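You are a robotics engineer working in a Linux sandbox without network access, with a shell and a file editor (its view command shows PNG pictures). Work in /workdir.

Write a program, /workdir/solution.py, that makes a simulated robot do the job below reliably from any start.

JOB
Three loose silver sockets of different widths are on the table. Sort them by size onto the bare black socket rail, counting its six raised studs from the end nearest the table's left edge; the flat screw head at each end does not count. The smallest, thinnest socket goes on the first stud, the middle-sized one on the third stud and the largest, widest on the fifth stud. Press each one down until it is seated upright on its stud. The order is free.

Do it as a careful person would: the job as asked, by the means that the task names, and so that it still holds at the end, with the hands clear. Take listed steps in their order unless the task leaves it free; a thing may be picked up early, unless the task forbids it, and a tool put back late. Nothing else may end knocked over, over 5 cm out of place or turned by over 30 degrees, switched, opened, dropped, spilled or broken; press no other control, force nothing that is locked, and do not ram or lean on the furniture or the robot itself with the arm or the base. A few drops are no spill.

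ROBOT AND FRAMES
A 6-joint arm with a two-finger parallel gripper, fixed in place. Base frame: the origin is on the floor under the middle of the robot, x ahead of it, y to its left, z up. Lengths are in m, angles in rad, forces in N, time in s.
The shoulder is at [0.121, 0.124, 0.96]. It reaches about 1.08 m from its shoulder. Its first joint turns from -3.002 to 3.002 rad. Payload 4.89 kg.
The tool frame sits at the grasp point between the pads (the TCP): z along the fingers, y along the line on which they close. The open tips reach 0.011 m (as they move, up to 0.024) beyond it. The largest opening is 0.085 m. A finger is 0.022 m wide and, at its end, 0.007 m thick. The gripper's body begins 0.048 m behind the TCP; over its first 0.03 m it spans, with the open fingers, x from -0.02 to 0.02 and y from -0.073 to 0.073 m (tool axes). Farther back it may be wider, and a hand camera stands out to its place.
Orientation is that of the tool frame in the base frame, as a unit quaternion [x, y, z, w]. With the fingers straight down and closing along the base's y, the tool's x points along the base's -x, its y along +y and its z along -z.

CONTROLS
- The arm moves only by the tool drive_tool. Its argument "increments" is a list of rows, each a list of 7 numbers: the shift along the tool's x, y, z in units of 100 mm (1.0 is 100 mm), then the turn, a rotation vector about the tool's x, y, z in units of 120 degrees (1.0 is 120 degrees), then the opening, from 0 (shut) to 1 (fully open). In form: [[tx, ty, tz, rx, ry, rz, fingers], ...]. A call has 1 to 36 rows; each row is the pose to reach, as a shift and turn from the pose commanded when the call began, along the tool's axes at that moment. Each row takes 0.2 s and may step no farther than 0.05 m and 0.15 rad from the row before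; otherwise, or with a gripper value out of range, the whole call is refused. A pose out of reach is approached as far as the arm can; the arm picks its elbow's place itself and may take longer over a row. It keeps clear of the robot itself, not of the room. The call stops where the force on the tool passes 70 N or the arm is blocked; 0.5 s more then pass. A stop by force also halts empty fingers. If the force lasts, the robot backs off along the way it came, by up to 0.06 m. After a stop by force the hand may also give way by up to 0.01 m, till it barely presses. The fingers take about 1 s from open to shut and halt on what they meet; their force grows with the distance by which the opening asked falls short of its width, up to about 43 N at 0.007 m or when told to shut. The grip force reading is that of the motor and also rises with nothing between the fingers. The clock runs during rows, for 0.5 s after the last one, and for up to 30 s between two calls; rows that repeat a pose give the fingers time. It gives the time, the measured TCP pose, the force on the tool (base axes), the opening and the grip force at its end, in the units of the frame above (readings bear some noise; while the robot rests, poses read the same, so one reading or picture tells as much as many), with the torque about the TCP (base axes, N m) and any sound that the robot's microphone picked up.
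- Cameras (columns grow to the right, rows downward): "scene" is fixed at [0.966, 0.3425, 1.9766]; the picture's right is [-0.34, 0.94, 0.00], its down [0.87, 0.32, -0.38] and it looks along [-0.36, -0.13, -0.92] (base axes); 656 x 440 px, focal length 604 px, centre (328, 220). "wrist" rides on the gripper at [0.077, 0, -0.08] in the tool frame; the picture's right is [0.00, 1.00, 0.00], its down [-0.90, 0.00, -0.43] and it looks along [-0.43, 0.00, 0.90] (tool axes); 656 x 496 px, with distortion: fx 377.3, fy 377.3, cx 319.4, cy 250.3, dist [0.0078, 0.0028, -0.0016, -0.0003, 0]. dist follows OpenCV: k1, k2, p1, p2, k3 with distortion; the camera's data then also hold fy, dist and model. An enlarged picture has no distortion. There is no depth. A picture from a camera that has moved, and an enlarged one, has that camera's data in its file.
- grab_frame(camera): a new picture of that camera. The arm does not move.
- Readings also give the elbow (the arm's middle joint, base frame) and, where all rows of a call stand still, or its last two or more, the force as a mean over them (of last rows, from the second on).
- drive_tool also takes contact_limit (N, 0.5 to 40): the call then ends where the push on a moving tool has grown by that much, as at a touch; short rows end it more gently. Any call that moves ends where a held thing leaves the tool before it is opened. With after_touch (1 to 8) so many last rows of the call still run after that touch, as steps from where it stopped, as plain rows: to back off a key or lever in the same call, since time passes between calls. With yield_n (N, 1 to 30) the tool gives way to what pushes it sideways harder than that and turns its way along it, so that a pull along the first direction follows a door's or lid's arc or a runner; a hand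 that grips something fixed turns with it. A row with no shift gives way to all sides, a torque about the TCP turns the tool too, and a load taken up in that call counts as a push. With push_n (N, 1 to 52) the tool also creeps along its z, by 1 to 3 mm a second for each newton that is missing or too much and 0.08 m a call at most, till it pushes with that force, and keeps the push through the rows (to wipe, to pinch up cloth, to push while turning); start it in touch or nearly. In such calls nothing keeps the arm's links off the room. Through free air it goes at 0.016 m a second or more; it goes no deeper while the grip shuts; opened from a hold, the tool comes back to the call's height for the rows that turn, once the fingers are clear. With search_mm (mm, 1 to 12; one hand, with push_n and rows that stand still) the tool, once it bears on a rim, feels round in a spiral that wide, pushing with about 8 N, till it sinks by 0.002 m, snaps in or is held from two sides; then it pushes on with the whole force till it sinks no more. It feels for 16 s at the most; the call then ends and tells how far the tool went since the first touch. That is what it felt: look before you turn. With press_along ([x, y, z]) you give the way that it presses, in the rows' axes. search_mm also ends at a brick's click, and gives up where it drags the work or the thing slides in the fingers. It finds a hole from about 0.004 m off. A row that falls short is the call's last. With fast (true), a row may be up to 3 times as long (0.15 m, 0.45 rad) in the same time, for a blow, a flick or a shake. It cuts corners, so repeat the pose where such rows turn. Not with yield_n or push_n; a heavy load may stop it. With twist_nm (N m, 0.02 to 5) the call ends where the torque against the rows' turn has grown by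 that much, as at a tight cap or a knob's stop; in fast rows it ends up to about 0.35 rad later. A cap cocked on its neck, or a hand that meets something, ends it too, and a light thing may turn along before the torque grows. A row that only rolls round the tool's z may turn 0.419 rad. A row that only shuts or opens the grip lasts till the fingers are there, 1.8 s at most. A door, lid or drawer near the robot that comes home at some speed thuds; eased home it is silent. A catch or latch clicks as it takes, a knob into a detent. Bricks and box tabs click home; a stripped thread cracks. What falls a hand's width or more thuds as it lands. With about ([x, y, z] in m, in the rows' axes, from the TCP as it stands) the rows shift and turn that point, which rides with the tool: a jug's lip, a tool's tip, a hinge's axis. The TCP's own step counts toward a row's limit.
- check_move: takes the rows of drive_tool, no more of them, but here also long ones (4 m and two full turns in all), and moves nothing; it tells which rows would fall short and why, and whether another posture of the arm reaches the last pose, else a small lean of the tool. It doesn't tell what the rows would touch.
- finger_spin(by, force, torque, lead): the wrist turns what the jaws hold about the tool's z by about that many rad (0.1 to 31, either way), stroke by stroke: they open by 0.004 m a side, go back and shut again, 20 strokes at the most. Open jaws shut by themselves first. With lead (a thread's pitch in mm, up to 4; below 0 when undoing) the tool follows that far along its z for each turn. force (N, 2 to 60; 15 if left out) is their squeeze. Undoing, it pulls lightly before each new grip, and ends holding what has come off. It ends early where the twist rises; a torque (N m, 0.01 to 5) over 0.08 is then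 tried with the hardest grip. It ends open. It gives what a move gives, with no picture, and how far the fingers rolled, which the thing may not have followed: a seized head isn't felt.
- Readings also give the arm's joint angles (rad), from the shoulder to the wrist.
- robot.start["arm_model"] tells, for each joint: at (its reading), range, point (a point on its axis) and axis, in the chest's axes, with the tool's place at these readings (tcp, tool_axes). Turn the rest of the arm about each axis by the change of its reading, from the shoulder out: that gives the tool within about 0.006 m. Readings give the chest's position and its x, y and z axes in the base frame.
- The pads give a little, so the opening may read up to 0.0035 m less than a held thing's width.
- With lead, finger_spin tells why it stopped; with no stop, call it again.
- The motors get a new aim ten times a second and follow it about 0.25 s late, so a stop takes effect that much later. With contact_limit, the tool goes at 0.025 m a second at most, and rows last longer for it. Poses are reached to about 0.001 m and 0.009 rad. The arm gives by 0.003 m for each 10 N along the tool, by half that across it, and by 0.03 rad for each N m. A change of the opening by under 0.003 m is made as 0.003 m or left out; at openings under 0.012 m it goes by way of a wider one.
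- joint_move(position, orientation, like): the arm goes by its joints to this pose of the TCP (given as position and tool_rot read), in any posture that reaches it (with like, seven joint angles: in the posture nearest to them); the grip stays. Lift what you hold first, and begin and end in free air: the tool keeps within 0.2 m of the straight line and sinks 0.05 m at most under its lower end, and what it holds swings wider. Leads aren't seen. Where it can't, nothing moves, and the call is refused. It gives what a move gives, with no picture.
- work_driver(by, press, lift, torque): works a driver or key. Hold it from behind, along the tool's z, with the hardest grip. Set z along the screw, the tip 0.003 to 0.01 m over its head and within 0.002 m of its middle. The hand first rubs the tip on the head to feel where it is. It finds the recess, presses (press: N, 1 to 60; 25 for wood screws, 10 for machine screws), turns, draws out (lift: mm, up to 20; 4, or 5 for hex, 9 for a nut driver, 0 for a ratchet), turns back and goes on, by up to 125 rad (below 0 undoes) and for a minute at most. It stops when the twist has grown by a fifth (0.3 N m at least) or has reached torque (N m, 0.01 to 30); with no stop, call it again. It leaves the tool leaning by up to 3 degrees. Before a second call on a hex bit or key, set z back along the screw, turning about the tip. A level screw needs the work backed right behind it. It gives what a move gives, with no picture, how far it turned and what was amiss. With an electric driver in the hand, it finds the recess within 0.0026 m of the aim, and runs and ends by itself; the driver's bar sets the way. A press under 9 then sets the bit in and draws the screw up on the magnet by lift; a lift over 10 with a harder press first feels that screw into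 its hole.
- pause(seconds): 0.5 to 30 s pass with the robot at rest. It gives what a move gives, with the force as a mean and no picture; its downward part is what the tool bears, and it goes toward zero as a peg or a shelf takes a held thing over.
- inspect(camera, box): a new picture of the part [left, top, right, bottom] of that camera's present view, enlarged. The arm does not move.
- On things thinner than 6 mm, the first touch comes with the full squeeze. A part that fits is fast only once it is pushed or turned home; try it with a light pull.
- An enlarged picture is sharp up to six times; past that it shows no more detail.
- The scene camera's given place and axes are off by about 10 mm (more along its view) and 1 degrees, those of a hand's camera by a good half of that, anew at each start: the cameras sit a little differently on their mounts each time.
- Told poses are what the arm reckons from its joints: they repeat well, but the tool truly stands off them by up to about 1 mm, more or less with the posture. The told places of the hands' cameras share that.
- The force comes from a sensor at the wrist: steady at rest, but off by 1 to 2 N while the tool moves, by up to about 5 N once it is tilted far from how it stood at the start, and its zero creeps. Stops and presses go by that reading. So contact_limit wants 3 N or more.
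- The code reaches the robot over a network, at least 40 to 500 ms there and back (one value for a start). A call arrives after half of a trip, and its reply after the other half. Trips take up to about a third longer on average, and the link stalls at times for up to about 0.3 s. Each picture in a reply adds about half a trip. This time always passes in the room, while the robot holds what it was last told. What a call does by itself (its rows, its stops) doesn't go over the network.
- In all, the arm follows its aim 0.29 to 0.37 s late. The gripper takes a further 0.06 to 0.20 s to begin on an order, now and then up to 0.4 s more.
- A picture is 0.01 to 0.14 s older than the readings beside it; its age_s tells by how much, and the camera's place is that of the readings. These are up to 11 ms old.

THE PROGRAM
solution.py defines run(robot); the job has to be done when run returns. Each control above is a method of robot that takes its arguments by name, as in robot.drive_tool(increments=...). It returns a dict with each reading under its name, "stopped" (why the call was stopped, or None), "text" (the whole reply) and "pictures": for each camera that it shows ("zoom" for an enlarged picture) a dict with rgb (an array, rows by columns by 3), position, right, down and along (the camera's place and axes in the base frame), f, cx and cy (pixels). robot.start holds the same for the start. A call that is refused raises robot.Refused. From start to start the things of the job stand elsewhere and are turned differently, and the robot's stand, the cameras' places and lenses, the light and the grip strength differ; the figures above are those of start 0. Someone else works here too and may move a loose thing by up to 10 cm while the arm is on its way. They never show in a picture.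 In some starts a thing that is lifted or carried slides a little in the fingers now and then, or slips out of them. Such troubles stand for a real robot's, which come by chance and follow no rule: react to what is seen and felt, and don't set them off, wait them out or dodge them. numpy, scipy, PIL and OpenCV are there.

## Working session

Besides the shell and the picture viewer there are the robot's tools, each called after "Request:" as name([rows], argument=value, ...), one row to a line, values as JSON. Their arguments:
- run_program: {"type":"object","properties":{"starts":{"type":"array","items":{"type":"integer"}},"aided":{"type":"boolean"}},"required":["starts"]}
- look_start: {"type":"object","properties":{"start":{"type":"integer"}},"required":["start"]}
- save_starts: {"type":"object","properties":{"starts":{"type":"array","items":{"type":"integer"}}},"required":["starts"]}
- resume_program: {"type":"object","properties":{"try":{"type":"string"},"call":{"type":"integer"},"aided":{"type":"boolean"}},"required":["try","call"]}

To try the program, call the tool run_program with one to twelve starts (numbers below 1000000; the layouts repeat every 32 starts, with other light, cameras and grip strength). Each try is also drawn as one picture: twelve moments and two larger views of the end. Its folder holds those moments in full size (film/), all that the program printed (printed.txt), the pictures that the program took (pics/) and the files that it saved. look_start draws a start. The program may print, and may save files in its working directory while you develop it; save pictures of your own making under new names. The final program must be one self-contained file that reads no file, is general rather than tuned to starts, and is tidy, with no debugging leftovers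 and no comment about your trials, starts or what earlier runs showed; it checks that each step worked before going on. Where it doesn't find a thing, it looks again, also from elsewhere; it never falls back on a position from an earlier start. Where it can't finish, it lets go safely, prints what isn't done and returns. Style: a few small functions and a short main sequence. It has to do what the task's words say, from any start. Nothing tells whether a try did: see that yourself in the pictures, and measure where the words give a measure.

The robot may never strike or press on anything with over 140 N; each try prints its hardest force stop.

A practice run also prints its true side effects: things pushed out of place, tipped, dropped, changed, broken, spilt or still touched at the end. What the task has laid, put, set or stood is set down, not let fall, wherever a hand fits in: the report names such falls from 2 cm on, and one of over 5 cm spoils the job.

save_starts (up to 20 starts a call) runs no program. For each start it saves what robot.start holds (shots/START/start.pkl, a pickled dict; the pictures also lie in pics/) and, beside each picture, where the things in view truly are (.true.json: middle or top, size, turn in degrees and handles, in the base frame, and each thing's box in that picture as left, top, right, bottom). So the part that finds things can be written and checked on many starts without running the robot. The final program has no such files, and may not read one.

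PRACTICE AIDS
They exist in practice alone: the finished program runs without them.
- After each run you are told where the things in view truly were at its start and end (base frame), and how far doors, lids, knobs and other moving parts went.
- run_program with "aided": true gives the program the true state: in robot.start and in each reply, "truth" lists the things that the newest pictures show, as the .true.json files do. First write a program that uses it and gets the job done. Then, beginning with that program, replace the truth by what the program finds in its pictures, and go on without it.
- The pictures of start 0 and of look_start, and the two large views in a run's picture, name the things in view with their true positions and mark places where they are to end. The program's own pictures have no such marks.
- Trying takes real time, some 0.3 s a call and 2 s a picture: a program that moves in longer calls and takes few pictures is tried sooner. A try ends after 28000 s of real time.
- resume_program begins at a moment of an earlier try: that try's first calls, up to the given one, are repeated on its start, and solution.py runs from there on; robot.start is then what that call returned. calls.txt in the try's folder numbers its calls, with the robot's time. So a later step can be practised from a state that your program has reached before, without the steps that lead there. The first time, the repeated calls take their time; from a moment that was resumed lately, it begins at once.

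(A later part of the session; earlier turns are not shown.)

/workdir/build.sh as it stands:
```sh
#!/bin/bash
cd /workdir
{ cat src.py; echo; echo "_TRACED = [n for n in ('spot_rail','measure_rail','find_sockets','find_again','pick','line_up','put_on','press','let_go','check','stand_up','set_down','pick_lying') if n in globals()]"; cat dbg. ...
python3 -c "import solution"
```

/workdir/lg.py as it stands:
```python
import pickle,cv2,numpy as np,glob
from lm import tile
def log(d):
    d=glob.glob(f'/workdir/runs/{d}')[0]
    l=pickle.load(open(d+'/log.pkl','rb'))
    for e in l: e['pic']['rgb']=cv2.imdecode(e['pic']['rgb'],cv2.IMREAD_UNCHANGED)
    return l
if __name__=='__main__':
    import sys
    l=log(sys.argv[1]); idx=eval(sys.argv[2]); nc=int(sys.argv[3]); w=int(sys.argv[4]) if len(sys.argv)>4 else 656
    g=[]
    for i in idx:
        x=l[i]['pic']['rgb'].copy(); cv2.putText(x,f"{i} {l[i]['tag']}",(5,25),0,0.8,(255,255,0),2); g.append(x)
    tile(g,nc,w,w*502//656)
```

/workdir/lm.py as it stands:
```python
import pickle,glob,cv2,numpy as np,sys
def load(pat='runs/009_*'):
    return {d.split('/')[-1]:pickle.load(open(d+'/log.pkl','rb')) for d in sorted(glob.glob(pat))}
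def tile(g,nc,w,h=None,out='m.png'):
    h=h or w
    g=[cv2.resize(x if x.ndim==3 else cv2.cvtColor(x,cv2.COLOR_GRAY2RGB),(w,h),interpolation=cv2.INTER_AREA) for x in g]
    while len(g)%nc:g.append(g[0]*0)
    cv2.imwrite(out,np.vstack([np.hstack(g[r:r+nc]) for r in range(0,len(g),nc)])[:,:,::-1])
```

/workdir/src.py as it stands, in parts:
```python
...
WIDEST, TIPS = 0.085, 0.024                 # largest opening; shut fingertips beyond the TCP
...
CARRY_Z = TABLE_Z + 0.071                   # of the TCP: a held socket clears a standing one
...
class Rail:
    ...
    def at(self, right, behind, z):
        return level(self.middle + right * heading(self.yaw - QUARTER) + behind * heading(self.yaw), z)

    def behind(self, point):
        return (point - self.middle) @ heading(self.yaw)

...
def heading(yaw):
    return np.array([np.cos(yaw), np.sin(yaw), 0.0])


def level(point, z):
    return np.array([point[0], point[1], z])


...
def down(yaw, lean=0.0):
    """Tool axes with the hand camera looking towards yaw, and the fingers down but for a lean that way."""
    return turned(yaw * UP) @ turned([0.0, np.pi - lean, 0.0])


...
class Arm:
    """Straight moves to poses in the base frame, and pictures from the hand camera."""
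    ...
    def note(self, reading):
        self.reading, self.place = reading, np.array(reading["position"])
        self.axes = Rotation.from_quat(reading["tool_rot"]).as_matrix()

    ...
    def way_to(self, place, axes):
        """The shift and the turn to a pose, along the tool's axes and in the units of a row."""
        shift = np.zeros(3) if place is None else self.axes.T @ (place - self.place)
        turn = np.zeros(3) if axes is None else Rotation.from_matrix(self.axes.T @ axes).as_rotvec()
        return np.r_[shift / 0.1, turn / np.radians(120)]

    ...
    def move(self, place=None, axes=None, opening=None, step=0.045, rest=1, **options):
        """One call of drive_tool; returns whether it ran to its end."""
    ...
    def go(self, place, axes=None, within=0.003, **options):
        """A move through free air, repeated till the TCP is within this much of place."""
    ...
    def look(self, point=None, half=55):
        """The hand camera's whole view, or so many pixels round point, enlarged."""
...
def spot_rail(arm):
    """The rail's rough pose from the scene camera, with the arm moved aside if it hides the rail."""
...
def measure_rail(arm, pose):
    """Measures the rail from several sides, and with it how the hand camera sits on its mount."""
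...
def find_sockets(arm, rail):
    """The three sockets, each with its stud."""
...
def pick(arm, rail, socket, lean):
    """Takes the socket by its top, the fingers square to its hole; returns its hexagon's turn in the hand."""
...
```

```bash
cd /workdir && cp src.py solution.py && cat >> solution.py <<'EOF'


import pickle
def run(robot):
    arm = Arm(robot); rail = measure_rail(arm, spot_rail(arm)); sockets = find_sockets(arm, rail)
    rng = np.random.default_rng(int(sockets[0].place[0] * 1e4)); LOG = []; out = []
    sizes = (0.014, 0.017, 0.019)
    def truth(k):
        r = robot.grab_frame(camera='wrist')
        t = [t for t in r['truth'] if t['name'] == 'socket' and t['size'][0] == sizes[k]]
        return t[0] if t else None
    def shot(tag, k, point=None, half=55):
        v = arm.look(point, half); pic = dict(v.picture); pic['rgb'] = cv2.imencode('.png', pic['rgb'])[1]
        LOG.append(dict(tag=tag, k=k, pic=pic, mount=arm.mount, p=arm.place, R=arm.axes, truth=T[k], rail=rail.studs))
    T = {}
    for k, s in enumerate(sockets):
        pick(arm, rail, s, 0)
        goal = level(arm.place + 0.12 * heading(rail.yaw + rng.uniform(-1, 1)) * (1 if rail.behind(arm.place) < -0.17 else -1), CARRY_Z)
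        way = arm.way_to(goal, None); o = (s.width + 0.004) / WIDEST
        arm.note(robot.drive_tool(increments=[[*(way * j / 5).tolist(), 0 if j < 2 else o] for j in range(1, 6)]))
        arm.move(opening=0.05); arm.move(level(arm.place, 0.95)); t = truth(k); out.append(('drop', k, np.round(goal, 3).tolist(), t and (t['centre'], t['tilt'])))
        if t and t['tilt'] < 10 and t['centre'][2] < 0.734:
            s.place = level(t['centre'], 0.745); pick(arm, rail, s, 0)
            yaw = rail.yaw + rng.uniform(-2, 2)
            arm.go(level(arm.place, 0.77), down(yaw)); arm.go(level(arm.place, 0.758), down(yaw, -0.75) if rail.behind(arm.place) < -0.15 or abs(yaw - rail.yaw) > 1.2 else down(yaw + 1.6, -0.75))
            arm.move(opening=0.05, rest=3); arm.move(level(arm.place, 0.85)); arm.move(level(arm.place, 0.95), down(rail.yaw)); t = truth(k); out.append(('tip', k, np.round(arm.place, 3).tolist(), t and (t['centre'], t['tilt'], t['yaw'])))
    arm.move(rail.at(-0.12, -0.23, 1.03), down(rail.yaw), opening=WIDEST)
    for k in range(3): T[k] = truth(k)
    shot('survey', 0)
    for k in range(3):
        if T[k]: shot('far', k, np.array(T[k]['centre']))
    for k in range(3):
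        if not T[k]: continue
        c = np.array(T[k]['centre'])
        for turn in (0, 1.57):
            arm.move(level(c, 0.80), down(rail.yaw + turn), opening=0.05); T[k] = truth(k) or T[k]; shot('hover', k, c, 65)
        axes = down(rail.yaw + 1.57); arm.move(level(c, 0.805) - axes @ level(arm.eye, 0), axes); shot('top', k, c, 65)
    pickle.dump(LOG, open('log.pkl', 'wb'))
    for o in out: print(o)
EOF
```

```text
(no output)
```

Request:
run_program(starts=[25,26,27,28], aided=true)

```text
start 25: the program ran to its end; ended at 192 s after 110 calls; force stops 0; side effects: none; picture: runs/014_start25/film.png
truly, at the start (base frame, m): socket middle [0.267, 0.624, 0.732], turned -177.0 degrees; socket stud middle [0.282, 0.812, 0.728], turned 0.0 degrees; socket middle [0.206, 0.662, 0.732], turned -60.0 degrees; socket stud middle [0.348, 0.812, 0.728], turned 0.0 degrees; socket middle [0.446, 0.706, 0.732], turned 150.0 degrees; socket stud middle [0.414, 0.812, 0.728], turned 0.0 degrees; spanner middle [0.12, 0.775, 0.723], turned 3.0 degrees; spanner middle [0.13, 0.83, 0.724], turned 8.0 degrees; compressor switch middle [0.062, 0.933, 0.908], turned to 0.0 degrees (shut 0.0, open 90.0); air valve lever middle [0.303, 0.93, 0.927], turned to 0.0 degrees (shut 0.0, open 90.0); pressure knob middle [0.22, 0.977, 0.962], turned to 135.0 degrees (shut 0.0, open 270.0); safety valve ring middle [0.09, 0.977, 0.979], slid to -0.0 (shut 0.0, open 0.008)
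truly, at the end (base frame, m): socket middle [0.269, 0.669, 0.727], turned 106.0 degrees; socket stud middle [0.282, 0.812, 0.728], turned 0.0 degrees; socket middle [0.203, 0.637, 0.729], turned 80.0 degrees; socket stud middle [0.348, 0.812, 0.728], turned 0.0 degrees; socket middle [0.419, 0.679, 0.73], turned -132.0 degrees; socket stud middle [0.414, 0.812, 0.728], turned 0.0 degrees; bolt middle [0.373, 0.865, 0.729], turned 10.0 degrees; bolt middle [0.448, 0.865, 0.729], turned 35.0 degrees; spanner middle [0.12, 0.775, 0.723], turned 3.0 degrees; nut middle [0.533, 0.795, 0.724], turned 0.0 degrees; spanner middle [0.13, 0.83, 0.724], turned 8.0 degrees; air valve lever middle [0.303, 0.93, 0.927], turned to 0.0 degrees (shut 0.0, open 90.0); drain cock middle [0.12, 0.931, 0.741], turned to 0.0 degrees (shut 0.0, open 90.0); pressure knob middle [0.22, 0.977, 0.962], turned to 135.0 degrees (shut 0.0, open 270.0); compressor switch middle [0.062, 0.933, 0.908], turned to 0.0 degrees (shut 0.0, open 90.0); safety valve ring middle [0.09, 0.977, 0.979], slid to -0.0 (shut 0.0, open 0.008)
truly, parts that move: compressor switch turns from 0 (shut) to 90 (open) degrees: 0 at the start, 0 to 0 on the way, 0 at the end; air valve lever turns from 0 (shut) to 90 (open) degrees: 0 at the start, 0 to 0 on the way, 0 at the end; pressure knob turns from 0 (shut) to 270 (open) degrees: 135 at the start, 135 to 135 on the way, 135 at the end; safety valve ring slides from 0 (shut) to 8 (open) mm: -0 at the start, -0 to -0 on the way, -0 at the end; drain cock turns from 0 (shut) to 90 (open) degrees: 0 at the start, 0 to 0 on the way, 0 at the end
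('drop', 0, [0.191, 0.719, 0.791], ([0.269, 0.669, 0.727], 93))
('drop', 1, [0.19, 0.544, 0.791], ([0.202, 0.626, 0.732], 0))
('tip', 1, [0.202, 0.628, 0.949], ([0.203, 0.637, 0.729], 90, 80.0))
('drop', 2, [0.417, 0.591, 0.791], ([0.419, 0.679, 0.73], 90))

start 26: the program ran to its end; ended at 116 s after 83 calls; force stops 0; side effects: none; picture: runs/014_start26/film.png
truly, at the start (base frame, m): socket middle [0.245, 0.595, 0.732], turned 151.0 degrees; socket stud middle [0.282, 0.812, 0.728], turned 0.0 degrees; socket middle [0.192, 0.691, 0.732], turned -99.0 degrees; socket stud middle [0.348, 0.812, 0.728], turned 0.0 degrees; socket middle [0.368, 0.659, 0.732], turned 24.0 degrees; socket stud middle [0.414, 0.812, 0.728], turned 0.0 degrees
truly, at the end (base frame, m): socket middle [0.282, 0.615, 0.727], turned 79.0 degrees; socket stud middle [0.282, 0.812, 0.728], turned 0.0 degrees; socket middle [0.214, 0.668, 0.729], turned -94.0 degrees; socket stud middle [0.348, 0.812, 0.728], turned 0.0 degrees; socket middle [0.335, 0.605, 0.73], turned -56.0 degrees; socket stud middle [0.414, 0.812, 0.728], turned 0.0 degrees; spanner middle [0.12, 0.775, 0.723], turned 3.0 degrees; spanner middle [0.13, 0.83, 0.724], turned 8.0 degrees; bolt middle [0.372, 0.865, 0.729], turned 10.0 degrees; bolt middle [0.447, 0.865, 0.729], turned 35.0 degrees; nut middle [0.532, 0.795, 0.724], turned 0.0 degrees; nut middle [0.56, 0.801, 0.724], turned 25.0 degrees; nut middle [0.588, 0.807, 0.724], turned 50.0 degrees; air line plug middle [0.505, 0.916, 0.726], turned 0.0 degrees; washer middle [0.65, 0.8, 0.721], turned 0.0 degrees; hex key middle [0.57, 0.93, 0.722], turned -50.0 degrees
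truly, parts that move: drain cock turns from 0 (shut) to 90 (open) degrees: 0 at the start, 0 to 0 on the way, 0 at the end
('drop', 0, [0.289, 0.707, 0.791], ([0.282, 0.615, 0.727], 90))
('drop', 1, [0.221, 0.574, 0.791], ([0.214, 0.668, 0.729], 82))
('drop', 2, [0.353, 0.54, 0.791], ([0.335, 0.605, 0.73], 90))

start 27: the program ran to its end; ended at 128 s after 86 calls; force stops 0; side effects: none; picture: runs/014_start27/film.png
truly, at the start (base frame, m): socket middle [0.193, 0.589, 0.732], turned -113.0 degrees; socket stud middle [0.232, 0.762, 0.728], turned 0.0 degrees; socket middle [0.033, 0.617, 0.732], turned -129.0 degrees; socket stud middle [0.298, 0.762, 0.728], turned 0.0 degrees; socket middle [0.287, 0.662, 0.732], turned 137.0 degrees; socket stud middle [0.364, 0.762, 0.728], turned 0.0 degrees; spanner middle [0.07, 0.725, 0.723], turned 3.0 degrees; spanner middle [0.08, 0.78, 0.724], turned 8.0 degrees; air valve lever middle [0.253, 0.88, 0.927], turned to 0.0 degrees (shut 0.0, open 90.0)
truly, at the end (base frame, m): socket middle [0.189, 0.592, 0.727], turned -140.0 degrees; socket stud middle [0.232, 0.762, 0.728], turned 0.0 degrees; socket middle [-0.01, 0.61, 0.729], turned -127.0 degrees; socket stud middle [0.298, 0.762, 0.728], turned 0.0 degrees; socket middle [0.3, 0.623, 0.73], turned 77.0 degrees; socket stud middle [0.364, 0.762, 0.728], turned 0.0 degrees; spanner middle [0.07, 0.725, 0.723], turned 3.0 degrees; spanner middle [0.08, 0.78, 0.724], turned 8.0 degrees; bolt middle [0.327, 0.815, 0.729], turned 10.0 degrees; bolt middle [0.402, 0.815, 0.729], turned 35.0 degrees; air valve lever middle [0.253, 0.88, 0.927], turned to 0.0 degrees (shut 0.0, open 90.0); nut middle [0.487, 0.745, 0.724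], turned 0.0 degrees; drain cock middle [0.07, 0.881, 0.741], turned to 0.0 degrees (shut 0.0, open 90.0); nut middle [0.515, 0.751, 0.724], turned 25.0 degrees; pressure knob middle [0.17, 0.927, 0.962], turned to 135.0 degrees (shut 0.0, open 270.0); air line plug middle [0.455, 0.866, 0.726], turned 0.0 degrees
truly, parts that move: air valve lever turns from 0 (shut) to 90 (open) degrees: 0 at the start, 0 to 0 on the way, 0 at the end; pressure knob turns from 0 (shut) to 270 (open) degrees: 135 at the start, 135 to 135 on the way, 135 at the end; drain cock turns from 0 (shut) to 90 (open) degrees: 0 at the start, 0 to 0 on the way, 0 at the end
('drop', 0, [0.112, 0.677, 0.791], ([0.189, 0.592, 0.727], 92))
('drop', 1, [-0.059, 0.542, 0.791], ([-0.01, 0.61, 0.729], 90))
('drop', 2, [0.225, 0.56, 0.791], ([0.3, 0.623, 0.73], 90))

start 28: the program ran to its end; ended at 129 s after 97 calls; force stops 0; side effects: none; picture: runs/014_start28/film.png
truly, at the start (base frame, m): socket middle [0.047, 0.613, 0.732], turned 39.0 degrees; socket stud middle [0.182, 0.862, 0.728], turned 0.0 degrees; socket middle [0.015, 0.735, 0.732], turned 47.0 degrees; socket stud middle [0.248, 0.862, 0.728], turned 0.0 degrees; socket middle [0.234, 0.736, 0.732], turned -45.0 degrees; socket stud middle [0.314, 0.862, 0.728], turned 0.0 degrees; spanner middle [0.02, 0.825, 0.723], turned 3.0 degrees
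truly, at the end (base frame, m): socket middle [0.013, 0.646, 0.727], turned -75.0 degrees; socket stud middle [0.182, 0.862, 0.728], turned 0.0 degrees; socket middle [0.061, 0.695, 0.729], turned 42.0 degrees; socket stud middle [0.248, 0.862, 0.728], turned 0.0 degrees; socket middle [0.234, 0.727, 0.73], turned -75.0 degrees; socket stud middle [0.314, 0.862, 0.728], turned 0.0 degrees; spanner middle [0.02, 0.825, 0.723], turned 3.0 degrees; spanner middle [0.03, 0.88, 0.724], turned 8.0 degrees; bolt middle [0.258, 0.915, 0.729], turned 10.0 degrees; bolt middle [0.333, 0.915, 0.729], turned 35.0 degrees; drain cock middle [0.02, 0.981, 0.741], turned to 0.0 degrees (shut 0.0, open 90.0); nut middle [0.418, 0.845, 0.724], turned 0.0 degrees; nut middle [0.446, 0.851, 0.724], turned 25.0 degrees; compressor switch middle [-0.038, 0.983, 0.908], turned to 0.0 degrees (shut 0.0, open 90.0); nut middle [0.474, 0.857, 0.724], turned 50.0 degrees; washer middle [0.55, 0.85, 0.721], turned 0.0 degrees
truly, parts that move: drain cock turns from 0 (shut) to 90 (open) degrees: 0 at the start, 0 to 0 on the way, 0 at the end; compressor switch turns from 0 (shut) to 90 (open) degrees: 0 at the start, 0 to 0 on the way, 0 at the end
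('drop', 0, [-0.038, 0.699, 0.791], ([0.016, 0.645, 0.732], 0))
('tip', 0, [0.014, 0.645, 0.95], ([0.013, 0.646, 0.727], 93, -75.0))
('drop', 1, [0.111, 0.667, 0.791], ([0.061, 0.695, 0.729], 82))
('drop', 2, [0.137, 0.664, 0.791], ([0.234, 0.727, 0.73], 90))
```

```bash
cd /workdir && ./build.sh && python3 - <<'EOF'
from lg import *
g=[]
for i in (25,26):
    l=log(f'014_start{i}')
    for k in range(3): g+=[e['pic']['rgb'] for e in l if e['k']==k and e['tag']!='survey']
tile(g,4,410,314)
EOF
```

```text
(no output)
```

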